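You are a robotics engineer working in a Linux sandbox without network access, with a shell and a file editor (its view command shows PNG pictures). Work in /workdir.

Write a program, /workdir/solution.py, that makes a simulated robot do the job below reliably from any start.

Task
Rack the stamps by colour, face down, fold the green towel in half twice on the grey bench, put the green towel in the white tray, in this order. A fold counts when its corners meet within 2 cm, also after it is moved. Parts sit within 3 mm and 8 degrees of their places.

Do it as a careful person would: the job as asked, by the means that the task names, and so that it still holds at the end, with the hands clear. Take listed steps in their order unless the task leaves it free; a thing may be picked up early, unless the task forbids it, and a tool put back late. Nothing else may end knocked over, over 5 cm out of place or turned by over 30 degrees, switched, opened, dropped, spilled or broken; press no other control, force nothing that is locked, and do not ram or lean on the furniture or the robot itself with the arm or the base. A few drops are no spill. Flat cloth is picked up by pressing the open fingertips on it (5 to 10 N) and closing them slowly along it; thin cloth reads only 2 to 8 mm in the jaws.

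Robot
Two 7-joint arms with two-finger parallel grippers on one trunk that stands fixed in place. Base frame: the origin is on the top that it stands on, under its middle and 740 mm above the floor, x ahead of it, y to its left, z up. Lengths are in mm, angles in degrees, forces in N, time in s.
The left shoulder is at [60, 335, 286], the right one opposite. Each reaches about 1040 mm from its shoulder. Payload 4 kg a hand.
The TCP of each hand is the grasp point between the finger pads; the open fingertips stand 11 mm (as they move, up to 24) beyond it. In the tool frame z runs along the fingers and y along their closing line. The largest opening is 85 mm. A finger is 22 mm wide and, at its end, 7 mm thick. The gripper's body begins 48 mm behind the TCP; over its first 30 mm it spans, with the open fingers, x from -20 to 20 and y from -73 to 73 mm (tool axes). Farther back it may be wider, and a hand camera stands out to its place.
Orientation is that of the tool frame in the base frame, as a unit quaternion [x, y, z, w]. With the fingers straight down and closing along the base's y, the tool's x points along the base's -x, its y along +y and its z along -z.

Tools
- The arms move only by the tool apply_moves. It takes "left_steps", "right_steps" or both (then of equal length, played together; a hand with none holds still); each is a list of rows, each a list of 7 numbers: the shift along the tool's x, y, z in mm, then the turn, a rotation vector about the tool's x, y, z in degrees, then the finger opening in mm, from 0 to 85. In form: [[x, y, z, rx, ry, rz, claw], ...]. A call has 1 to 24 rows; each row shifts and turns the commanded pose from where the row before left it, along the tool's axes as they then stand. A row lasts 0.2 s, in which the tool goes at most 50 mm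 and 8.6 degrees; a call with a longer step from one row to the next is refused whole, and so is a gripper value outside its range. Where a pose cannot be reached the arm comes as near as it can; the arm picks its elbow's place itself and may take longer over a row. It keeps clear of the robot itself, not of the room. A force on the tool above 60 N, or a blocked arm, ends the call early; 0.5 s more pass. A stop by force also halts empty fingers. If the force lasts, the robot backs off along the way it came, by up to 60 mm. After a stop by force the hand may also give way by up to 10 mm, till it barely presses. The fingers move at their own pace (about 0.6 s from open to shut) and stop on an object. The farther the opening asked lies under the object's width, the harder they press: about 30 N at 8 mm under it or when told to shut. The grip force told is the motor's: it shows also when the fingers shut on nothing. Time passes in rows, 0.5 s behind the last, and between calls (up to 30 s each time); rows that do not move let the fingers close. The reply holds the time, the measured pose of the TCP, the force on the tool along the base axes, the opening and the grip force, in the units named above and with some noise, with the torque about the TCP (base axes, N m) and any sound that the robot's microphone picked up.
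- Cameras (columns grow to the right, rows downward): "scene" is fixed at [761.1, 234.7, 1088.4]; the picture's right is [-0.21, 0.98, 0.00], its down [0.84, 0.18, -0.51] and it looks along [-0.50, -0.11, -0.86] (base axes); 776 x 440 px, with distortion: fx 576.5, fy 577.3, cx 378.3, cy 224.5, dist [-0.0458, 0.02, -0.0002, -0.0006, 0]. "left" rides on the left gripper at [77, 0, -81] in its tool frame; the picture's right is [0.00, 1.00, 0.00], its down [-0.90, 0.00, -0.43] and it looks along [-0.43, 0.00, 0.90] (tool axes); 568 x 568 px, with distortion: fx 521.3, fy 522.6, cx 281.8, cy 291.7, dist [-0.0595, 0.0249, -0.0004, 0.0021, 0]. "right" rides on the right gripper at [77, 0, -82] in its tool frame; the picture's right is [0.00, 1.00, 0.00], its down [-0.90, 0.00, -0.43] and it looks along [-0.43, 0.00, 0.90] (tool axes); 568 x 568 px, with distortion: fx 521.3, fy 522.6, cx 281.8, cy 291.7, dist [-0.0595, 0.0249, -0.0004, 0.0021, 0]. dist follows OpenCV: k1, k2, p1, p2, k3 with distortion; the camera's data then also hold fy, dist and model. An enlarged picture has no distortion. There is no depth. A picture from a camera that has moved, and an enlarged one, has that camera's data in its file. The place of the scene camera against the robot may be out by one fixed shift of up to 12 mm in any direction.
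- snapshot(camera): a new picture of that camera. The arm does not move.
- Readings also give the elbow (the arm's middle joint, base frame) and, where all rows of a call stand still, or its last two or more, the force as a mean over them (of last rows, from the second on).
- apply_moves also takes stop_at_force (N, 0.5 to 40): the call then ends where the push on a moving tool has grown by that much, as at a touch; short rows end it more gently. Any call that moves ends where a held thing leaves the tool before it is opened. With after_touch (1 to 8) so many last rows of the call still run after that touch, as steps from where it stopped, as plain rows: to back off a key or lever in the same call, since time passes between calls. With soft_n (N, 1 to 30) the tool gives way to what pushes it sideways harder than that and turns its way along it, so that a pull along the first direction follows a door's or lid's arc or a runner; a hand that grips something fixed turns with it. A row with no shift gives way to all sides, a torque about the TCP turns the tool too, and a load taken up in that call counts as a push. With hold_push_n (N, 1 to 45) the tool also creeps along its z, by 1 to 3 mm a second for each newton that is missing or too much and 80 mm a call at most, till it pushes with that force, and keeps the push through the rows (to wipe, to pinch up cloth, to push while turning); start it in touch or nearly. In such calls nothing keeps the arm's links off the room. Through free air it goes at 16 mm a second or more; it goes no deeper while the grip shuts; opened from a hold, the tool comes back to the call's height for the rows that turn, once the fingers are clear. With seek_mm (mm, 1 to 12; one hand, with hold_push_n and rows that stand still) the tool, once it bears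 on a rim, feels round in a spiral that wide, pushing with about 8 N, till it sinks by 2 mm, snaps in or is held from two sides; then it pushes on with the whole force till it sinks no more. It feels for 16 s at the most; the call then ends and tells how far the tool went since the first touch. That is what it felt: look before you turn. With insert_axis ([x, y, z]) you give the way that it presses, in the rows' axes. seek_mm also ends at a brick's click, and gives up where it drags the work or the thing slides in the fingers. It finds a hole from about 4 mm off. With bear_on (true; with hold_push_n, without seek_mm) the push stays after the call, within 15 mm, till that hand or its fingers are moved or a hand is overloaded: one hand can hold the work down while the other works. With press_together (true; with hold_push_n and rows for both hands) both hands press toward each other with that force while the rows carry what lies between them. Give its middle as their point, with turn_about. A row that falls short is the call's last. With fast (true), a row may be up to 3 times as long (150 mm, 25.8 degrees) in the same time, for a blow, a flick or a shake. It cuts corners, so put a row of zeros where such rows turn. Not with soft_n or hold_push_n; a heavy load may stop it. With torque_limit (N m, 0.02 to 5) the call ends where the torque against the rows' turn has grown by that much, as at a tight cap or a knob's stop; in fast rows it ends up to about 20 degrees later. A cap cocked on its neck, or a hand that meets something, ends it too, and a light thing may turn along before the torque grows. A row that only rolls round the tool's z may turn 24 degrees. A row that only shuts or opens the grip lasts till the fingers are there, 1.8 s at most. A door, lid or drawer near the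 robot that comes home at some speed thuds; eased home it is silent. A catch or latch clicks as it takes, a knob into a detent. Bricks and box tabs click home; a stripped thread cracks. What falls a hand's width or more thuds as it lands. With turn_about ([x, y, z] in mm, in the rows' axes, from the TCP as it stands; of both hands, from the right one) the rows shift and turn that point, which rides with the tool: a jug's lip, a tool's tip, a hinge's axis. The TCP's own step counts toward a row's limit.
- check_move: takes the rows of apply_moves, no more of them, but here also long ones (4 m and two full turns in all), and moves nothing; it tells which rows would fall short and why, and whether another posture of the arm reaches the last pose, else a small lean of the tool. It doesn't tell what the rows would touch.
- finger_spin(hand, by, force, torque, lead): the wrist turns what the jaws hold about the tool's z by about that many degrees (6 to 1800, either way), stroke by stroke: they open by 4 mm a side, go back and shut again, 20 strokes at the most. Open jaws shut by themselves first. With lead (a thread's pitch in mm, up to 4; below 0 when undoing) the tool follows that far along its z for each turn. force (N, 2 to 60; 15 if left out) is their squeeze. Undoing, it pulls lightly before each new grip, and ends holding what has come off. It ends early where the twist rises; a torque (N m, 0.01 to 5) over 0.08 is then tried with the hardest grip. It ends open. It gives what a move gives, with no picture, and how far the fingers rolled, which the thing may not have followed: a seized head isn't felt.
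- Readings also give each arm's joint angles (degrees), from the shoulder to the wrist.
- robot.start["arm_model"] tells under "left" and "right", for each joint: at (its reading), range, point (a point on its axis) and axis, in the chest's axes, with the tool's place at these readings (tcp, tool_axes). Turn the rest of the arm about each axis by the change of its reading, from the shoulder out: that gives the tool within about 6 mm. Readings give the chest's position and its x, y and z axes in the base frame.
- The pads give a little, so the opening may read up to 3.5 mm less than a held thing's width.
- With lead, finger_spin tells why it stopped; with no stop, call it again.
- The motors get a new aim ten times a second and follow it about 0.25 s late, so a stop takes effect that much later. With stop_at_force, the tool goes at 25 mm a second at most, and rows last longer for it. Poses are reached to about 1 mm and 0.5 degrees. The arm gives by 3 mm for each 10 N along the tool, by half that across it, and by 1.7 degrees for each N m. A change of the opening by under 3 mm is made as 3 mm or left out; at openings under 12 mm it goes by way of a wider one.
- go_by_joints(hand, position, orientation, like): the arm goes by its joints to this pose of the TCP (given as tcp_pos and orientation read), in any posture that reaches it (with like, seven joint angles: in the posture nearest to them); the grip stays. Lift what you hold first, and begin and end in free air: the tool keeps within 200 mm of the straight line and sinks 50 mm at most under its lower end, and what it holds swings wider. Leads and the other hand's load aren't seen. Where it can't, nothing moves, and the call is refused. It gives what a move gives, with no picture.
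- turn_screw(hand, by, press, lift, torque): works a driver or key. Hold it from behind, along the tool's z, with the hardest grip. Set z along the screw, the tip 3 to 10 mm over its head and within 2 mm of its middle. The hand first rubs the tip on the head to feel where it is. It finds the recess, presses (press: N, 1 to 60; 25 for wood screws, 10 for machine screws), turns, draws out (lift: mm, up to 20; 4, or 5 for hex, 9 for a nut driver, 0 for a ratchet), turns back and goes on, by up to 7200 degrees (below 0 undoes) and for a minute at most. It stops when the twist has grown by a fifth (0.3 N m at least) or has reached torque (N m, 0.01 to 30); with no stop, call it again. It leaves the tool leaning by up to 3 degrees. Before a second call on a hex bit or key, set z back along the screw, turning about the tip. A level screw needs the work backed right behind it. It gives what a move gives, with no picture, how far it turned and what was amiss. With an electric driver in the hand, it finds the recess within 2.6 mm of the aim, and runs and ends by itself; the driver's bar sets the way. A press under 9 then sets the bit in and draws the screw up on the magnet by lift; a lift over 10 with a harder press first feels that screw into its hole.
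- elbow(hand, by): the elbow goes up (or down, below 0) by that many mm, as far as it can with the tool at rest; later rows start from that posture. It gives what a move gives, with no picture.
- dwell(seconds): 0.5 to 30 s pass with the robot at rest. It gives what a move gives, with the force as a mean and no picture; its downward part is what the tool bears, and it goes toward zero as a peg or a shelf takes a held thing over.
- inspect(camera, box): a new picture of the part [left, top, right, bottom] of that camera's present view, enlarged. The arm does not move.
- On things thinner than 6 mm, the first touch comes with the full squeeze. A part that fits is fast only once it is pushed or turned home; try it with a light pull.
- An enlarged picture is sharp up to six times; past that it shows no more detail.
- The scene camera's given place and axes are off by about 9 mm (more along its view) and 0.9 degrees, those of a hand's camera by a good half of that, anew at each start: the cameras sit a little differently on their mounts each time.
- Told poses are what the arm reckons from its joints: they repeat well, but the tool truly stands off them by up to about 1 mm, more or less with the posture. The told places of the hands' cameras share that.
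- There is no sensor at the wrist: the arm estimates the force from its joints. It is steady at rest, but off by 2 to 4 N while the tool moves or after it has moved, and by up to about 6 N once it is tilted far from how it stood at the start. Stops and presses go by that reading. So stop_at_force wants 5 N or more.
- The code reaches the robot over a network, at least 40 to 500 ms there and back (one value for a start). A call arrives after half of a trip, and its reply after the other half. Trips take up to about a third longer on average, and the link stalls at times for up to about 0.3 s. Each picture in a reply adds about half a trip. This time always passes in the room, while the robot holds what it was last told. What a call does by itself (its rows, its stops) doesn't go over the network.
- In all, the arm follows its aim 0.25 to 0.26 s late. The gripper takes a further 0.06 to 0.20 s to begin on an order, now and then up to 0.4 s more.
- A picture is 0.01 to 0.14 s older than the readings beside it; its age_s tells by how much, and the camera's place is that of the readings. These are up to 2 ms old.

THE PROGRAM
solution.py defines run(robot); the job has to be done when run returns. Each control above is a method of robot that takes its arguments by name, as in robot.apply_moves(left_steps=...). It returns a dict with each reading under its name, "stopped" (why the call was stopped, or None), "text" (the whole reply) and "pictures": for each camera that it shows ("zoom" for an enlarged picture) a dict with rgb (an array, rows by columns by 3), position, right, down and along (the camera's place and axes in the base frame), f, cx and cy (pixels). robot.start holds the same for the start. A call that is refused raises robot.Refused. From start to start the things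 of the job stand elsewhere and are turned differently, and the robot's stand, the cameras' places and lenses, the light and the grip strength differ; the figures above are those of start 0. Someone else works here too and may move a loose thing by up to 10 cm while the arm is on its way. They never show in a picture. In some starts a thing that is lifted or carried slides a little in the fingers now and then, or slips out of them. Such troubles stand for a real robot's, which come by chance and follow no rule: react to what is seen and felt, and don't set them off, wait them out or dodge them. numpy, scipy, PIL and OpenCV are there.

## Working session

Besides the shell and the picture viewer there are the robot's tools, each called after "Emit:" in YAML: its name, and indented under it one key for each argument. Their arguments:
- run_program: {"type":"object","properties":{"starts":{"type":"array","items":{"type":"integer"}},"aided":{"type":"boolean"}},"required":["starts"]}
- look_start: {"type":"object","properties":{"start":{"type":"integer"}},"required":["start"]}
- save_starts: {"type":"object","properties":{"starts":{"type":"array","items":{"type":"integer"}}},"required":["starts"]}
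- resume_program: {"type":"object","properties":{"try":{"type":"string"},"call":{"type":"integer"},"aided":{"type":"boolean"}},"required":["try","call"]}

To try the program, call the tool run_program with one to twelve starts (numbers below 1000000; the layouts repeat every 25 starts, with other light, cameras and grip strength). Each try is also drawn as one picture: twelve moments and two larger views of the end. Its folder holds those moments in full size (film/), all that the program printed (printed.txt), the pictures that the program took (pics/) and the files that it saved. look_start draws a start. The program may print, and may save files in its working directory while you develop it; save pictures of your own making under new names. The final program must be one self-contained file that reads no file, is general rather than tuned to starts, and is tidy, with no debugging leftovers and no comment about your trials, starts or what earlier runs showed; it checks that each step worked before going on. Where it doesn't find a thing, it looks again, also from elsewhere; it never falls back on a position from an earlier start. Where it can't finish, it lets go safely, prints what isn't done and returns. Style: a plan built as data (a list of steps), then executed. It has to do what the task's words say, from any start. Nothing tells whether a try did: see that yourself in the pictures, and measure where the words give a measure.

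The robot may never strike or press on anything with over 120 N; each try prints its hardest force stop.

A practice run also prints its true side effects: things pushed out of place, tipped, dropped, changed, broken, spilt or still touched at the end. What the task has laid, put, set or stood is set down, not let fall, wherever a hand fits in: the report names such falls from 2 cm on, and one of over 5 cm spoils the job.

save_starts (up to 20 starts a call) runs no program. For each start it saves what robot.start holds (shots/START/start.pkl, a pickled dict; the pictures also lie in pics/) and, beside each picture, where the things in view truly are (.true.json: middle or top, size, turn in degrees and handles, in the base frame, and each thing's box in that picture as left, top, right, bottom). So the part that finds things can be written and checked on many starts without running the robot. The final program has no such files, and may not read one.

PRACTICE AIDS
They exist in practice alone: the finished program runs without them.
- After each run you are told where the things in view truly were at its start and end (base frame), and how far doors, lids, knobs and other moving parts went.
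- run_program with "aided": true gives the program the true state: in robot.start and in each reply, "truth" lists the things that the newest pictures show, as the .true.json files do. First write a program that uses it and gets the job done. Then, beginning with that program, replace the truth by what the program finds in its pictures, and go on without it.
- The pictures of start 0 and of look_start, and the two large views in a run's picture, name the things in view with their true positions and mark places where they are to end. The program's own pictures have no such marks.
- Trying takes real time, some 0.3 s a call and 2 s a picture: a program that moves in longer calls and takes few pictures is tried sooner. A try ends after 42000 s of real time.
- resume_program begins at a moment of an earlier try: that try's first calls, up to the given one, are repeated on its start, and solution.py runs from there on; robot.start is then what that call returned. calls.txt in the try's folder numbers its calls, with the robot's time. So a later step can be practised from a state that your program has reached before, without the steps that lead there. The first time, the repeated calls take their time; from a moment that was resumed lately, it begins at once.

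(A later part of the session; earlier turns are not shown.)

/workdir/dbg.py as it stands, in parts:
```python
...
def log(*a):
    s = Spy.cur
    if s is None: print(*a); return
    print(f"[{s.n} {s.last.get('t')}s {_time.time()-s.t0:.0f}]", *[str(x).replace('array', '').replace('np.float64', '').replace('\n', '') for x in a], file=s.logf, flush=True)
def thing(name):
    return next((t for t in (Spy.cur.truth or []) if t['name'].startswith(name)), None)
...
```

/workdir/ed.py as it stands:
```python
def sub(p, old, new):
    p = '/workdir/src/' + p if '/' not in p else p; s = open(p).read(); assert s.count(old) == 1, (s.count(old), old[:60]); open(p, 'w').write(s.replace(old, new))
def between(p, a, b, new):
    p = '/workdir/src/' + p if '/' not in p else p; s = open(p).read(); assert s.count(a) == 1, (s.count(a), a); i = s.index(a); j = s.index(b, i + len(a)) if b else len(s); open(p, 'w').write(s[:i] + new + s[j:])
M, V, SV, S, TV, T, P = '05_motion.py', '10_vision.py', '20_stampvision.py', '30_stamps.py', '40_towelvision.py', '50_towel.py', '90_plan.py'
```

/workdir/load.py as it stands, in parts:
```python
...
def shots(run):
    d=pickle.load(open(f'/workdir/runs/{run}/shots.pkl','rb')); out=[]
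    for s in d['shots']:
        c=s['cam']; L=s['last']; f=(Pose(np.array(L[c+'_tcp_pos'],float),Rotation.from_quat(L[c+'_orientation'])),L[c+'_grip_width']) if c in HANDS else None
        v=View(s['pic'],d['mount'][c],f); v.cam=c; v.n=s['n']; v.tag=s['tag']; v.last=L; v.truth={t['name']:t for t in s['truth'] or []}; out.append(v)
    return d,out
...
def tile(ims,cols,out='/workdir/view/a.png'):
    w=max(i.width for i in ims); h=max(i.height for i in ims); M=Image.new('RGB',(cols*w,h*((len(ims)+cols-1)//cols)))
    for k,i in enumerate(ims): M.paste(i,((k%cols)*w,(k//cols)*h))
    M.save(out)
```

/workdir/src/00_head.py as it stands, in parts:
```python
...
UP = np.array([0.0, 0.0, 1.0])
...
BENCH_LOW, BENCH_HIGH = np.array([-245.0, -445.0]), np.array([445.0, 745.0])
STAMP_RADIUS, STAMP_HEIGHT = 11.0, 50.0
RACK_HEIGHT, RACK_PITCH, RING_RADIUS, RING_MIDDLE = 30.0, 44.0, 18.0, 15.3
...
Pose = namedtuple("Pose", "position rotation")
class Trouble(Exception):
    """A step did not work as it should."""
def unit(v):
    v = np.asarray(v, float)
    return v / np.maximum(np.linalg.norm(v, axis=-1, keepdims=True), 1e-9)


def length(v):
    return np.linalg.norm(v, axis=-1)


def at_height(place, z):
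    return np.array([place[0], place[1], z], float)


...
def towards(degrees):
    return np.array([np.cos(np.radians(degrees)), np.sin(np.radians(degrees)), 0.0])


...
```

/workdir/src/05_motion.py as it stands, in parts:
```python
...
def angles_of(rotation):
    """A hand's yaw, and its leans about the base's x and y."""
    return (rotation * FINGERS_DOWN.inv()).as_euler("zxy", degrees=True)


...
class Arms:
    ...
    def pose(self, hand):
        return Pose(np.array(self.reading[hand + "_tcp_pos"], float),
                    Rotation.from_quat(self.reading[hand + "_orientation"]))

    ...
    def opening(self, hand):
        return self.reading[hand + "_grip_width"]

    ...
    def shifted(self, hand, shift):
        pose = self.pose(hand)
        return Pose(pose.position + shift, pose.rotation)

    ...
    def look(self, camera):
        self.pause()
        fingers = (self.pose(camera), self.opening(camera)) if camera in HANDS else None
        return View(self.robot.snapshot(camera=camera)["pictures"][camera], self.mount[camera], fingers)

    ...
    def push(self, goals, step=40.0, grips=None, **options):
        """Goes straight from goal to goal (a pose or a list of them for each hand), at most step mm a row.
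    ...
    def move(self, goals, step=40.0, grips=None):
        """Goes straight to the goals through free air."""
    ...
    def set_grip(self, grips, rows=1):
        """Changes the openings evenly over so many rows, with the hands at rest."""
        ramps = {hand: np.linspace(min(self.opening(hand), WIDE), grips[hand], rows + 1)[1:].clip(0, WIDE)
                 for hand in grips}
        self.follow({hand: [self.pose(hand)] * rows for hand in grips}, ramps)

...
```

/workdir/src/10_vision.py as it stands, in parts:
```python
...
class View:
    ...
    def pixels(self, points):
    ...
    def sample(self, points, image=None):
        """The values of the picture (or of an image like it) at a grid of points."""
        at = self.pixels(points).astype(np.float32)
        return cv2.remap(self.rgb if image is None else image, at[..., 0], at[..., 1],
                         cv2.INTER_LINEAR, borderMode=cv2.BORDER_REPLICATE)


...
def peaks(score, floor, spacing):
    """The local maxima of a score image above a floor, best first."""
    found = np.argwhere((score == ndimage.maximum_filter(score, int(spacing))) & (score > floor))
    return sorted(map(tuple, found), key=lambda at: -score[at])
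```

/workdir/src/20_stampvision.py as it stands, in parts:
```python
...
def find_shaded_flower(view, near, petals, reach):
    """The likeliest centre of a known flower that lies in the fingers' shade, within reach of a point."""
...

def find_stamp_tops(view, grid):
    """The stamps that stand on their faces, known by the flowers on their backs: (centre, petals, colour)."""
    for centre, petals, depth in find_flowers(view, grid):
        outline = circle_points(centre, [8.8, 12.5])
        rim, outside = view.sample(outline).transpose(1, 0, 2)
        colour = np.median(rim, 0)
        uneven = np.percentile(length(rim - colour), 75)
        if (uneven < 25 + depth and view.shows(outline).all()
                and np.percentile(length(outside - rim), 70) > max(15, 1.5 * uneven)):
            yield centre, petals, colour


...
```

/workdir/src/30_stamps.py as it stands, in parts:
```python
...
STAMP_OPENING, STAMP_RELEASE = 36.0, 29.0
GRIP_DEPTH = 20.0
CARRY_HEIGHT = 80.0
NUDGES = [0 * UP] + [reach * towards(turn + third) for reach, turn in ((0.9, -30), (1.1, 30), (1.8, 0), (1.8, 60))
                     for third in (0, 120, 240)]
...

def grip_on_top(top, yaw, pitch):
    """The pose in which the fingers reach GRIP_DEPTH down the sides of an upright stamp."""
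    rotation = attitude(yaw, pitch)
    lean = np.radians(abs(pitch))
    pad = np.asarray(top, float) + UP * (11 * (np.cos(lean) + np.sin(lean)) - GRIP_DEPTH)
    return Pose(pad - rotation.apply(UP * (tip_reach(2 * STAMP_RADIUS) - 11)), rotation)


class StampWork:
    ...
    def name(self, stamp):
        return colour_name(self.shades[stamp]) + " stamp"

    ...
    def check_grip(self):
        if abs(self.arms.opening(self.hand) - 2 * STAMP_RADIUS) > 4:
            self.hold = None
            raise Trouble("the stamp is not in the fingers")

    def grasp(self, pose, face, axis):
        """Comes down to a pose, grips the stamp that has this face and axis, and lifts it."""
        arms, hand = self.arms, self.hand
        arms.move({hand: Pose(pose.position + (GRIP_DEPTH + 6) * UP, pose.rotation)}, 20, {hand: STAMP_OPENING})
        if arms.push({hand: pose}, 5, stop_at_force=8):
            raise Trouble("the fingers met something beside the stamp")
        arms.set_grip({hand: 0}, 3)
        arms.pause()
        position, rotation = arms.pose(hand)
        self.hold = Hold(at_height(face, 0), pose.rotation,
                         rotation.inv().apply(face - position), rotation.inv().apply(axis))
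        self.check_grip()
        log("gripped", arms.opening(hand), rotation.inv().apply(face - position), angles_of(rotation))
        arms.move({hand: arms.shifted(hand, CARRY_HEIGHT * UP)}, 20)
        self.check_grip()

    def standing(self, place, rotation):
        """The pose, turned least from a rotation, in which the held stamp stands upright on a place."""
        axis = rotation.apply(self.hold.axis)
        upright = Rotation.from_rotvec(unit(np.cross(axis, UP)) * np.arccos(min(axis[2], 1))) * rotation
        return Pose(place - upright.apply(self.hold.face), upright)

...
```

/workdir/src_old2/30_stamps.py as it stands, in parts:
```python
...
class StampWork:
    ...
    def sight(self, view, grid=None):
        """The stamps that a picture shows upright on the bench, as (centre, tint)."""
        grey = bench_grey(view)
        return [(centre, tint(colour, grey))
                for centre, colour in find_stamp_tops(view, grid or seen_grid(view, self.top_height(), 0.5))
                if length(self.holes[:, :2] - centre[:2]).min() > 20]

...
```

View /workdir/view/a.png

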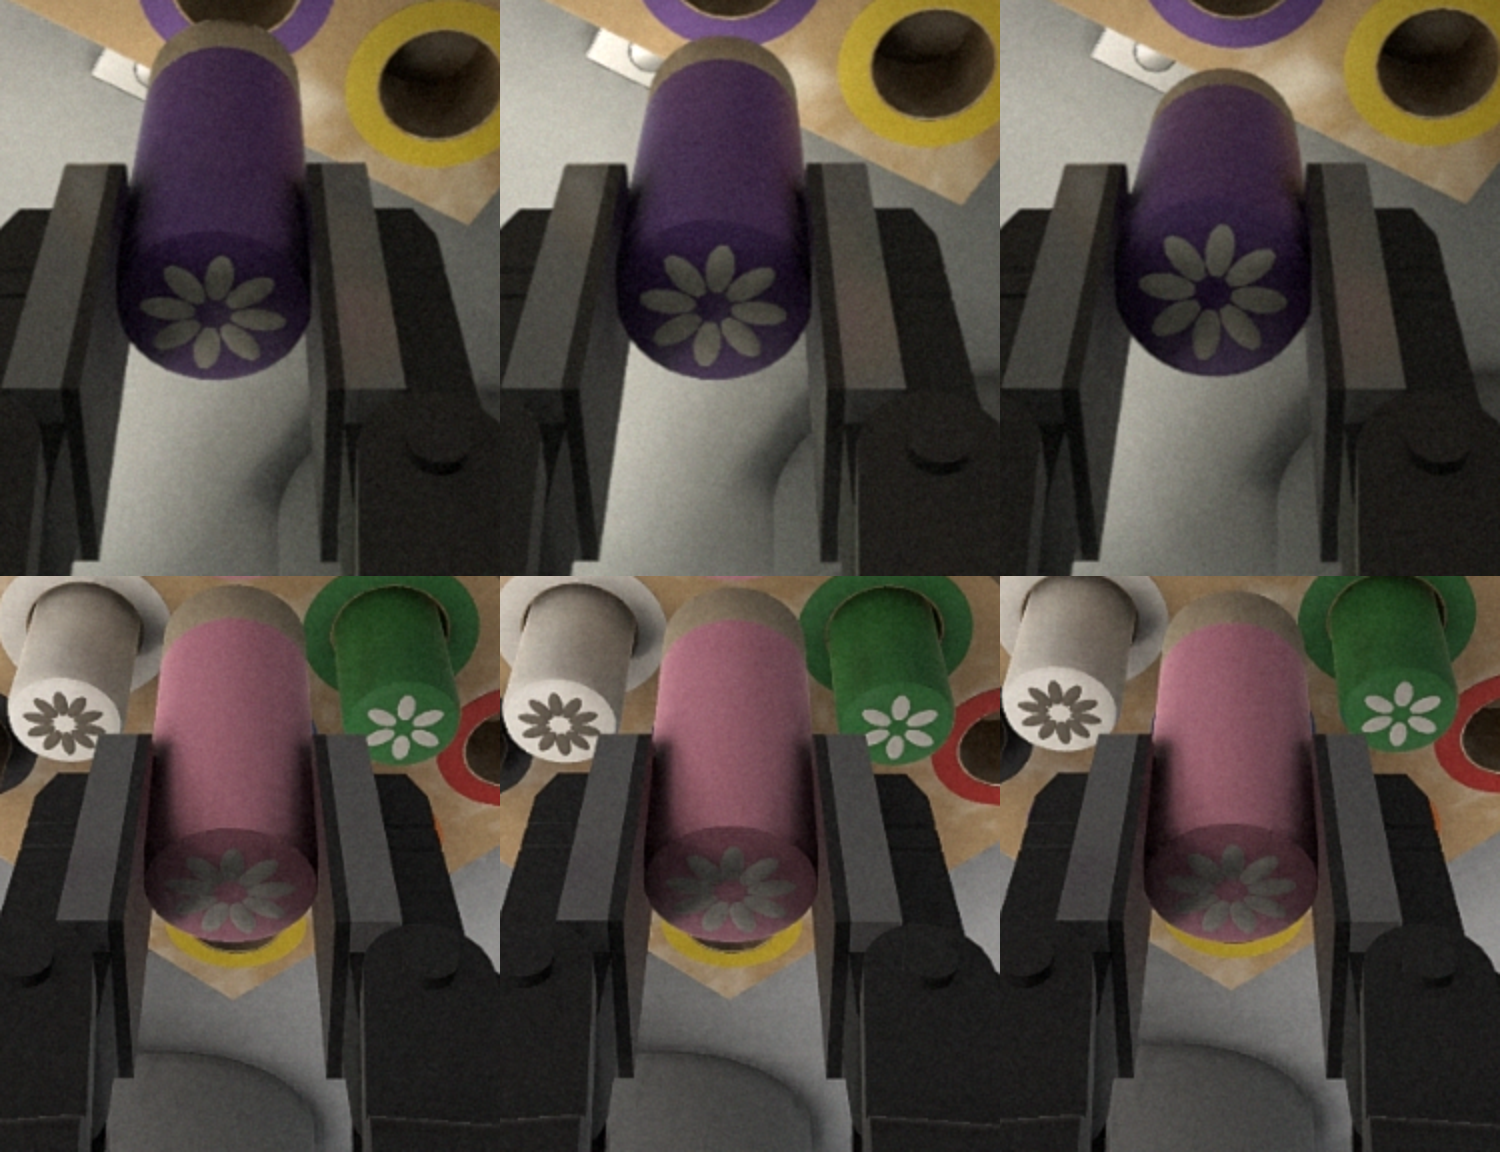

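```bash
cd /workdir; python3 - <<'E'
exec(open('ed.py').read())
sub(SV,'''def find_stamp_tops(''','''def find_die_edge(view, face, axis, front):
    """The point on a held stamp's front where its colour ends and the die begins."""
    heights, angles = np.arange(32, -15, -0.2), np.radians(np.linspace(-30, 30, 21))[:, None]
    arc = STAMP_RADIUS * (np.cos(angles) * front + np.sin(angles) * np.cross(axis, front))
    colours = np.log(view.sample(face + heights[:, None, None] * axis + arc).mean(1) + 25)
    steps = length(ndimage.gaussian_filter1d(colours, 4, axis=0, order=1))
    first = min(peaks(steps, min(0.004, steps.max() / 2), 25))
    return face + heights[first] * axis + STAMP_RADIUS * front


def find_stamp_tops(''')
E
cat > t_die.py <<'E'
exec(open('/workdir/load.py').read())
import re
R=[]
for run in sorted(glob.glob('runs/039*'))+sorted(glob.glob('runs/037*'))[1:5]:
    d,vs=shots(run[5:]); by={v.n:v for v in vs}; out=[]; first=False
    for l in open(run+'/log.txt'):
        n=int(l[1:].split()[0]) if l[0]=='[' else 0
        if '== ' in l: col=l.split('== ')[1][:3]
        m=re.search(r'gripped [\d.]+ \[(.*?)\]',l)
        if m: face=np.array(m.group(1).split(),float); first=True
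        m=re.search(r'\] aim \[(.*?)\] \[(.*?)\]',l)
        if m and first:
            first=False; v=by[n]; p=v.fingers[0]; F=p.position+p.rotation.apply(face); front=unit(p.rotation.apply([1,0,0])*(1,1,0))
            s=(find_die_edge(v,F,UP,front)-F)[2]; corr=(np.array(m.group(1).split(),float)-np.array(m.group(2).split(),float))@front[:2]
            out.append(f'{col}{s:.1f}/{corr:.1f}'); pend=(corr,front)
        m=re.search(r'\] down \[(.*)\]',l)
        if m and pend:
            r=np.array(m.group(1).split(),float); R.append((pend[0],r[:2]@pend[1][:2],r[2]<-10)); pend=None
    print(run[-3:],' '.join(out))
R=np.array(R); ok=R[:,2]>0; print(np.polyfit(R[ok,0],R[ok,1],1),R[ok,:2].std(0),'failed at',R[~ok,0])
E
python3 t_die.py
```

```text
100 whi9.4/-1.6 ora23.0/-1.7 pur27.4/-1.7 gre9.2/-1.1 blu10.0/-1.2 bla23.6/-2.1 pin9.4/-2.0 pin8.2/-2.7 pin8.8/-2.5 red12.2/-0.0 yel26.8/-1.0
105 gre30.6/-0.1 ora10.2/-0.8 blu10.8/-0.5 pur9.2/-1.7 yel11.2/-0.4 whi11.4/0.1 bla18.2/-0.1 pin9.8/-1.1 red9.2/-0.5
106 blu10.0/-0.3 pur10.4/-0.4 whi8.8/-1.0 bla9.2/-1.0 ora10.0/-0.7 pin9.8/-0.3 gre9.8/-1.0 red11.8/0.3 yel9.8/-0.6
107 blu10.8/0.3 pur10.0/0.1 ora27.4/0.3 yel10.6/0.2 gre9.6/-1.1 red24.2/-0.4 whi9.8/0.3 bla11.4/0.6 pin10.4/0.7
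108 blu10.0/0.3 bla10.8/0.8 ora10.4/1.7 pur9.2/-0.0 gre12.2/2.1 whi9.4/0.4 pin10.6/1.3 yel11.0/0.9 red10.6/1.2
110 blu9.6/-1.0 ora9.8/-1.3 pur24.6/-1.2 whi9.6/-0.7 red11.0/-0.5 yel9.8/-1.1 bla14.6/-1.2 gre9.8/-1.6 pin9.6/-1.6
111 ora11.4/0.6 whi9.6/-0.1 blu10.4/0.1 pur9.4/-0.5 pin10.0/0.2 bla27.0/-0.2 gre10.4/-0.0 yel9.4/-0.4 red28.0/0.2
112 bla9.8/-0.6 blu10.8/0.1 pur7.6/-0.8 gre9.6/-0.9 ora10.2/-0.5 whi9.2/-0.5 pin9.2/-0.7 yel10.4/-0.2 red9.8/-0.4
114 gre10.0/0.2 whi10.6/0.8 blu17.8/0.8 ora10.6/1.0 yel9.6/-0.3 pur10.4/0.5 red9.6/0.3 pin12.0/1.5 bla28.0/0.9
116 whi10.0/-0.3 blu9.8/-0.6 gre8.6/-2.0 bla9.8/-0.6 red7.6/-3.3 pur9.6/-0.7 pin11.6/0.8 ora10.6/-0.4 yel9.6/-0.7
121 ora10.2/-1.4 blu9.2/-1.2 yel10.0/-1.0 pin10.2/-0.4 bla10.0/-1.1 whi11.0/0.1 pur9.8/-0.7 gre27.2/-0.6 red11.8/-0.5
122 blu27.8/0.8 ora10.4/0.3 gre15.8/0.3 pur7.4/-2.5 pin9.8/0.2 whi10.8/0.8 yel10.8/0.3 red14.2/1.1 bla18.2/0.2
101 blu10.8/-0.4 pur11.6/0.2 ora9.8/-0.8 whi10.0/-0.6 gre23.0/-1.3 bla19.2/0.5 pin10.4/-0.4 yel28.0/-0.1 red13.8/0.3
102 blu9.6/-0.4 ora10.6/-0.2 pur10.6/-0.5 bla10.6/-0.3 gre10.2/-0.5 yel11.6/-0.2 whi9.6/-0.6 red12.0/0.0 pin10.4/-0.6
103 ora11.2/1.2 bla9.6/0.3 blu28.6/1.2 yel11.4/1.2 pur10.0/0.5 whi10.0/0.8 gre11.6/1.8 red9.2/-0.1 pin9.6/0.5
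104 ora10.8/0.4 blu9.6/-0.5 pur10.8/0.3 gre10.0/-0.3 whi10.0/0.2 bla26.2/-0.4 pin10.2/0.1 yel10.8/0.3 red23.0/0.5
[-0.28  0.  ] [0.8  0.38] failed at [-2.14 -1.98 -2.74 -0.5  -3.28 -1.39 -2.45  0.33  1.18]
```

```bash
cd /workdir && python3 - <<'E'
s=open('t_die.py').read()
s=s.replace("R=[]","R=[]; PR=[]").replace("            out.append(","""            hs,an=np.arange(34,-15,-0.2),np.radians(np.linspace(-40,40,21))[:,None]; PR.append((col,s,v.sample(F+hs[:,None,None]*UP+11*(np.cos(an)*front+np.sin(an)*np.cross(UP,front)))))
            out.append(""").replace("    print(run[-3:],' '.join(out))\n","")
s+="""
pickle.dump(PR,open('view/pr.pkl','wb')); PR.sort(key=lambda p:p[0])
tile([Image.fromarray((p[2]*1.4).clip(0,255).astype('uint8')) for p in PR],73)
"""
open('t_die2.py','w').write(s)
E
python3 t_die2.py
```

```text
[-0.28  0.  ] [0.8  0.38] failed at [-2.14 -1.98 -2.74 -0.5  -3.28 -1.39 -2.45  0.33  1.18]
```

View /workdir/view/a.png

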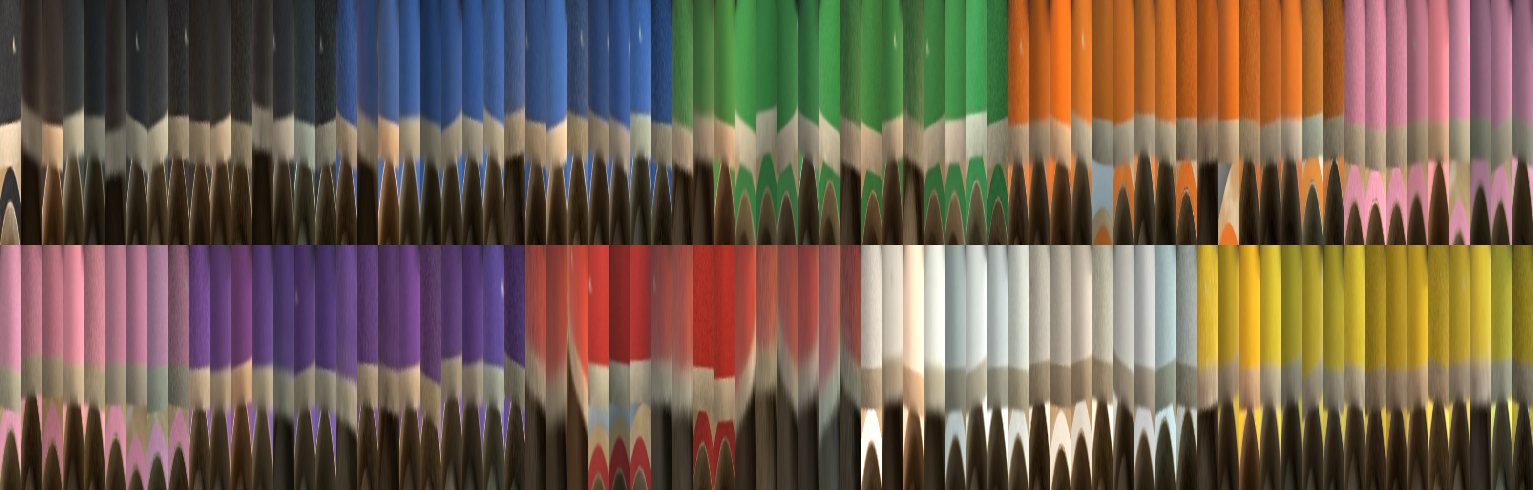

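```bash
cd /workdir && python3 - <<'E'
exec(open('ed.py').read())
between(SV,'def find_die_edge(','def find_stamp_tops(','''def find_die_edge(view, face, axis, front):
    """A point on the line of sight where a held stamp's colour ends and its die begins."""
    angles = np.radians(np.linspace(-25, 25, 21))[:, None]
    arc = STAMP_RADIUS * (np.cos(angles) * front + np.sin(angles) * np.cross(axis, front))
    centres = np.linspace(face + 32 * axis, face - 5 * axis + 6 * front, 240)
    colours = np.log(np.median(view.sample(centres[:, None] + arc), 1) + 25)
    steps = length(ndimage.gaussian_filter1d(colours, 6, axis=0, order=1))
    return centres[min(peaks(steps, min(0.011, steps.max() / 2), 25))] + STAMP_RADIUS * front


''')
sub('00_head.py','STAMP_RADIUS, STAMP_HEIGHT = 11.0, 50.0','STAMP_RADIUS, STAMP_HEIGHT, DIE_HEIGHT = 11.0, 50.0, 9.0')
between(S,'NUDGES = ','def grip_on_top','''NUDGES = [0 * UP] + [reach * towards(turn + third) for reach, turn in ((0.8, 0), (1.2, 60)) for third in (0, 120, 240)]
PAD_MIDDLE, CLOSING_LINE = np.array([0.0, 0.0, 17.0]), np.array([0.0, 1.0, 0.0])

# A stamp in the hand: where and how it was taken, its face's centre and its axis in the tool frame,
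# and by how many rows the camera showed its landmarks off their places when it was taken.
Hold = namedtuple("Hold", "origin rotation face axis bias")


def landmarks(hold):
    """The centre of a held stamp's back and the front of its die's edge, in the tool frame."""
    front = np.cross(hold.axis, CLOSING_LINE)
    return hold.face + [STAMP_HEIGHT * hold.axis, DIE_HEIGHT * hold.axis + STAMP_RADIUS * front]


def slipped(hold, shift, slide, tilt):
    """The hold after the stamp has moved across and along itself, and turned between the pads."""
    turn = Rotation.from_rotvec(tilt * CLOSING_LINE, degrees=True)
    face = hold.face + shift * np.cross(hold.axis, CLOSING_LINE) - slide * hold.axis
    return hold._replace(face=PAD_MIDDLE + turn.apply(face - PAD_MIDDLE), axis=turn.apply(hold.axis))


''')
between(S,'    def grasp(self, pose, face, axis):','    def standing(','''    def sight(self, view, stamp):
        """The rows of a picture in which the held stamp's landmarks are seen."""
        position, rotation = self.arms.pose(self.hand)
        face, axis = position + rotation.apply(self.hold.face), rotation.apply(self.hold.axis)
        back = find_shaded_flower(view, face + STAMP_HEIGHT * axis, self.petals[stamp], 9)
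        edge = find_die_edge(view, face, axis, np.cross(axis, rotation.apply(CLOSING_LINE)))
        return view.pixels([back, edge])[:, 1]

    def expect(self, view, hold):
        """The rows of a picture in which a hold has its landmarks."""
        position, rotation = self.arms.pose(self.hand)
        return view.pixels(position + rotation.apply(landmarks(hold)))[:, 1] + hold.bias

    def note_slip(self, view, stamp, slide):
        """Corrects the hold by what a picture shows; slide is how far the stamp may well have slid along itself."""
        seen = self.sight(view, stamp)
        log("sight", seen - self.expect(view, self.hold), (thing(self.name(stamp)[:-6] + " clay") or {}).get("tilt"))
        if np.abs(seen - self.expect(view, self.hold)).max() > 2:
            fit = optimize.least_squares(
                lambda slip: np.r_[seen - self.expect(view, slipped(self.hold, *slip)), slip / (1, slide, 15)], (0, 0, 0))
            self.hold = slipped(self.hold, *fit.x)
            log("slipped", fit.x)

    def grasp(self, stamp, pose, face, axis):
        """Comes down to a pose, grips the stamp that has this face and axis, and lifts it."""
        arms, hand = self.arms, self.hand
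        arms.move({hand: Pose(pose.position + (GRIP_DEPTH + 6) * UP, pose.rotation)}, 20, {hand: STAMP_OPENING})
        if arms.push({hand: pose}, 5, stop_at_force=8):
            raise Trouble("the fingers met something beside the stamp")
        arms.set_grip({hand: 0}, 3)
        view, (position, rotation) = arms.look(hand), arms.pose(hand)
        self.hold = Hold(at_height(face, 0), pose.rotation,
                         rotation.inv().apply(face - position), rotation.inv().apply(axis), 0)
        self.check_grip()
        self.hold = self.hold._replace(bias=self.sight(view, stamp) - self.expect(view, self.hold))
        log("gripped", arms.opening(hand), self.hold.face, angles_of(rotation), self.hold.bias)
        arms.move({hand: arms.shifted(hand, CARRY_HEIGHT * UP)}, 20)
        self.check_grip()

''')
E
grep -h "gripped 2" runs/039*/log.txt | sed -E 's/.*gripped [0-9.]+ \[ *([^]]*)\].*/\1/' | awk '{s+=$2; q+=$2*$2; n++} END {print s/n, sqrt(q/n)}'; python3 - <<'E'
import re,glob,numpy as np
s=open('/workdir/t_die.py').read()
s=s.replace("@front[:2]\n","@np.cross(UP,front)[:2]\n").replace("pend=(corr,front)","pend=(corr,np.cross(UP,front),face[1]*(p.rotation.apply([0,1,0])@np.cross(UP,front)))").replace("r[2]<-10))","r[2]<-10,pend[2]))")
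s=s.replace("s=(find_die_edge(v,F,UP,front)-F)[2]","s=np.diff(v.pixels([find_die_edge(v,F,UP,front),F+9*UP+11*front])[:,1])[0]").replace("/{corr:.1f}","")
s+="print(np.linalg.lstsq(R[ok][:,[0,3]],R[ok,1],rcond=None)[0], np.corrcoef(R[:,0],R[:,3])[0,1], (R[:,0]-R[:,3]).std(), R[:,3].std())"
exec(s)
E
```

```text
0.0167273 0.479359
100 whi-1.0 ora-0.9 pur-0.8 gre-0.4 blu-1.9 bla-0.9 pin-1.1 pin1.9 pin0.7 red-2.3 yel-1.7
105 gre-2.3 ora-1.9 blu-1.9 pur-0.3 yel-3.1 whi-2.5 bla-3.0 pin-1.5 red-0.1
106 blu-2.1 pur-2.4 whi0.5 bla-0.2 ora-1.8 pin-1.2 gre-1.3 red-2.7 yel-1.1
107 blu-3.1 pur-1.7 ora-2.8 yel-2.9 gre-1.0 red-3.0 whi-0.6 bla-3.9 pin-3.6
108 blu-1.7 bla-3.3 ora-4.6 pur-0.4 gre-6.9 whi-0.8 pin-2.9 yel-3.0 red-4.5
110 blu-0.8 ora-1.8 pur-0.3 whi-1.2 red-5.5 yel-1.2 bla0.8 gre-1.4 pin-1.0
111 ora-4.0 whi-0.8 blu-2.4 pur-0.7 pin-1.6 bla-1.6 gre-2.5 yel-0.6 red-1.8
112 bla-0.9 blu-2.8 pur1.3 gre-1.2 ora-1.8 whi-0.4 pin-0.7 yel-2.1 red-0.7
114 gre-1.2 whi-2.8 blu-3.3 ora-3.8 yel-0.5 pur-2.7 red-1.6 pin-5.4 bla-3.5
116 whi-2.1 blu-1.4 gre1.1 bla-1.5 red3.1 pur-0.8 pin-5.2 ora-1.6 yel-0.6
121 ora-3.6 blu-0.2 yel-1.7 pin-1.4 bla-1.6 whi-3.8 pur-1.1 gre-2.2 red-0.9
122 blu-3.8 ora-2.4 gre-1.7 pur2.8 pin-1.3 whi-3.3 yel-3.4 red-3.5 bla-1.3
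101 blu-3.2 pur-4.0 ora-1.3 whi-2.2 gre-1.3 bla-3.9 pin-2.8 yel-3.1 red-3.1
102 blu-1.1 ora-2.5 pur-2.4 bla-2.3 gre-2.7 yel-2.8 whi-1.4 red-2.0 pin-3.2
103 ora-4.7 bla-1.2 blu-4.2 yel-3.6 pur-1.9 whi-2.3 gre-5.5 red-0.1 pin-1.7
104 ora-3.3 blu-1.1 pur-3.6 gre-1.9 whi-1.9 bla-1.0 pin-2.9 yel-3.5 red-2.2
[-0.07 -0.05] [0.71 0.31] failed at [ 0.36 -0.51 -0.34  0.34  0.17  0.5  -0.71 -1.27 -0.06]
[-0.1   0.07] 0.7101426546598193 0.4971486491481747 0.5061211862151614
```

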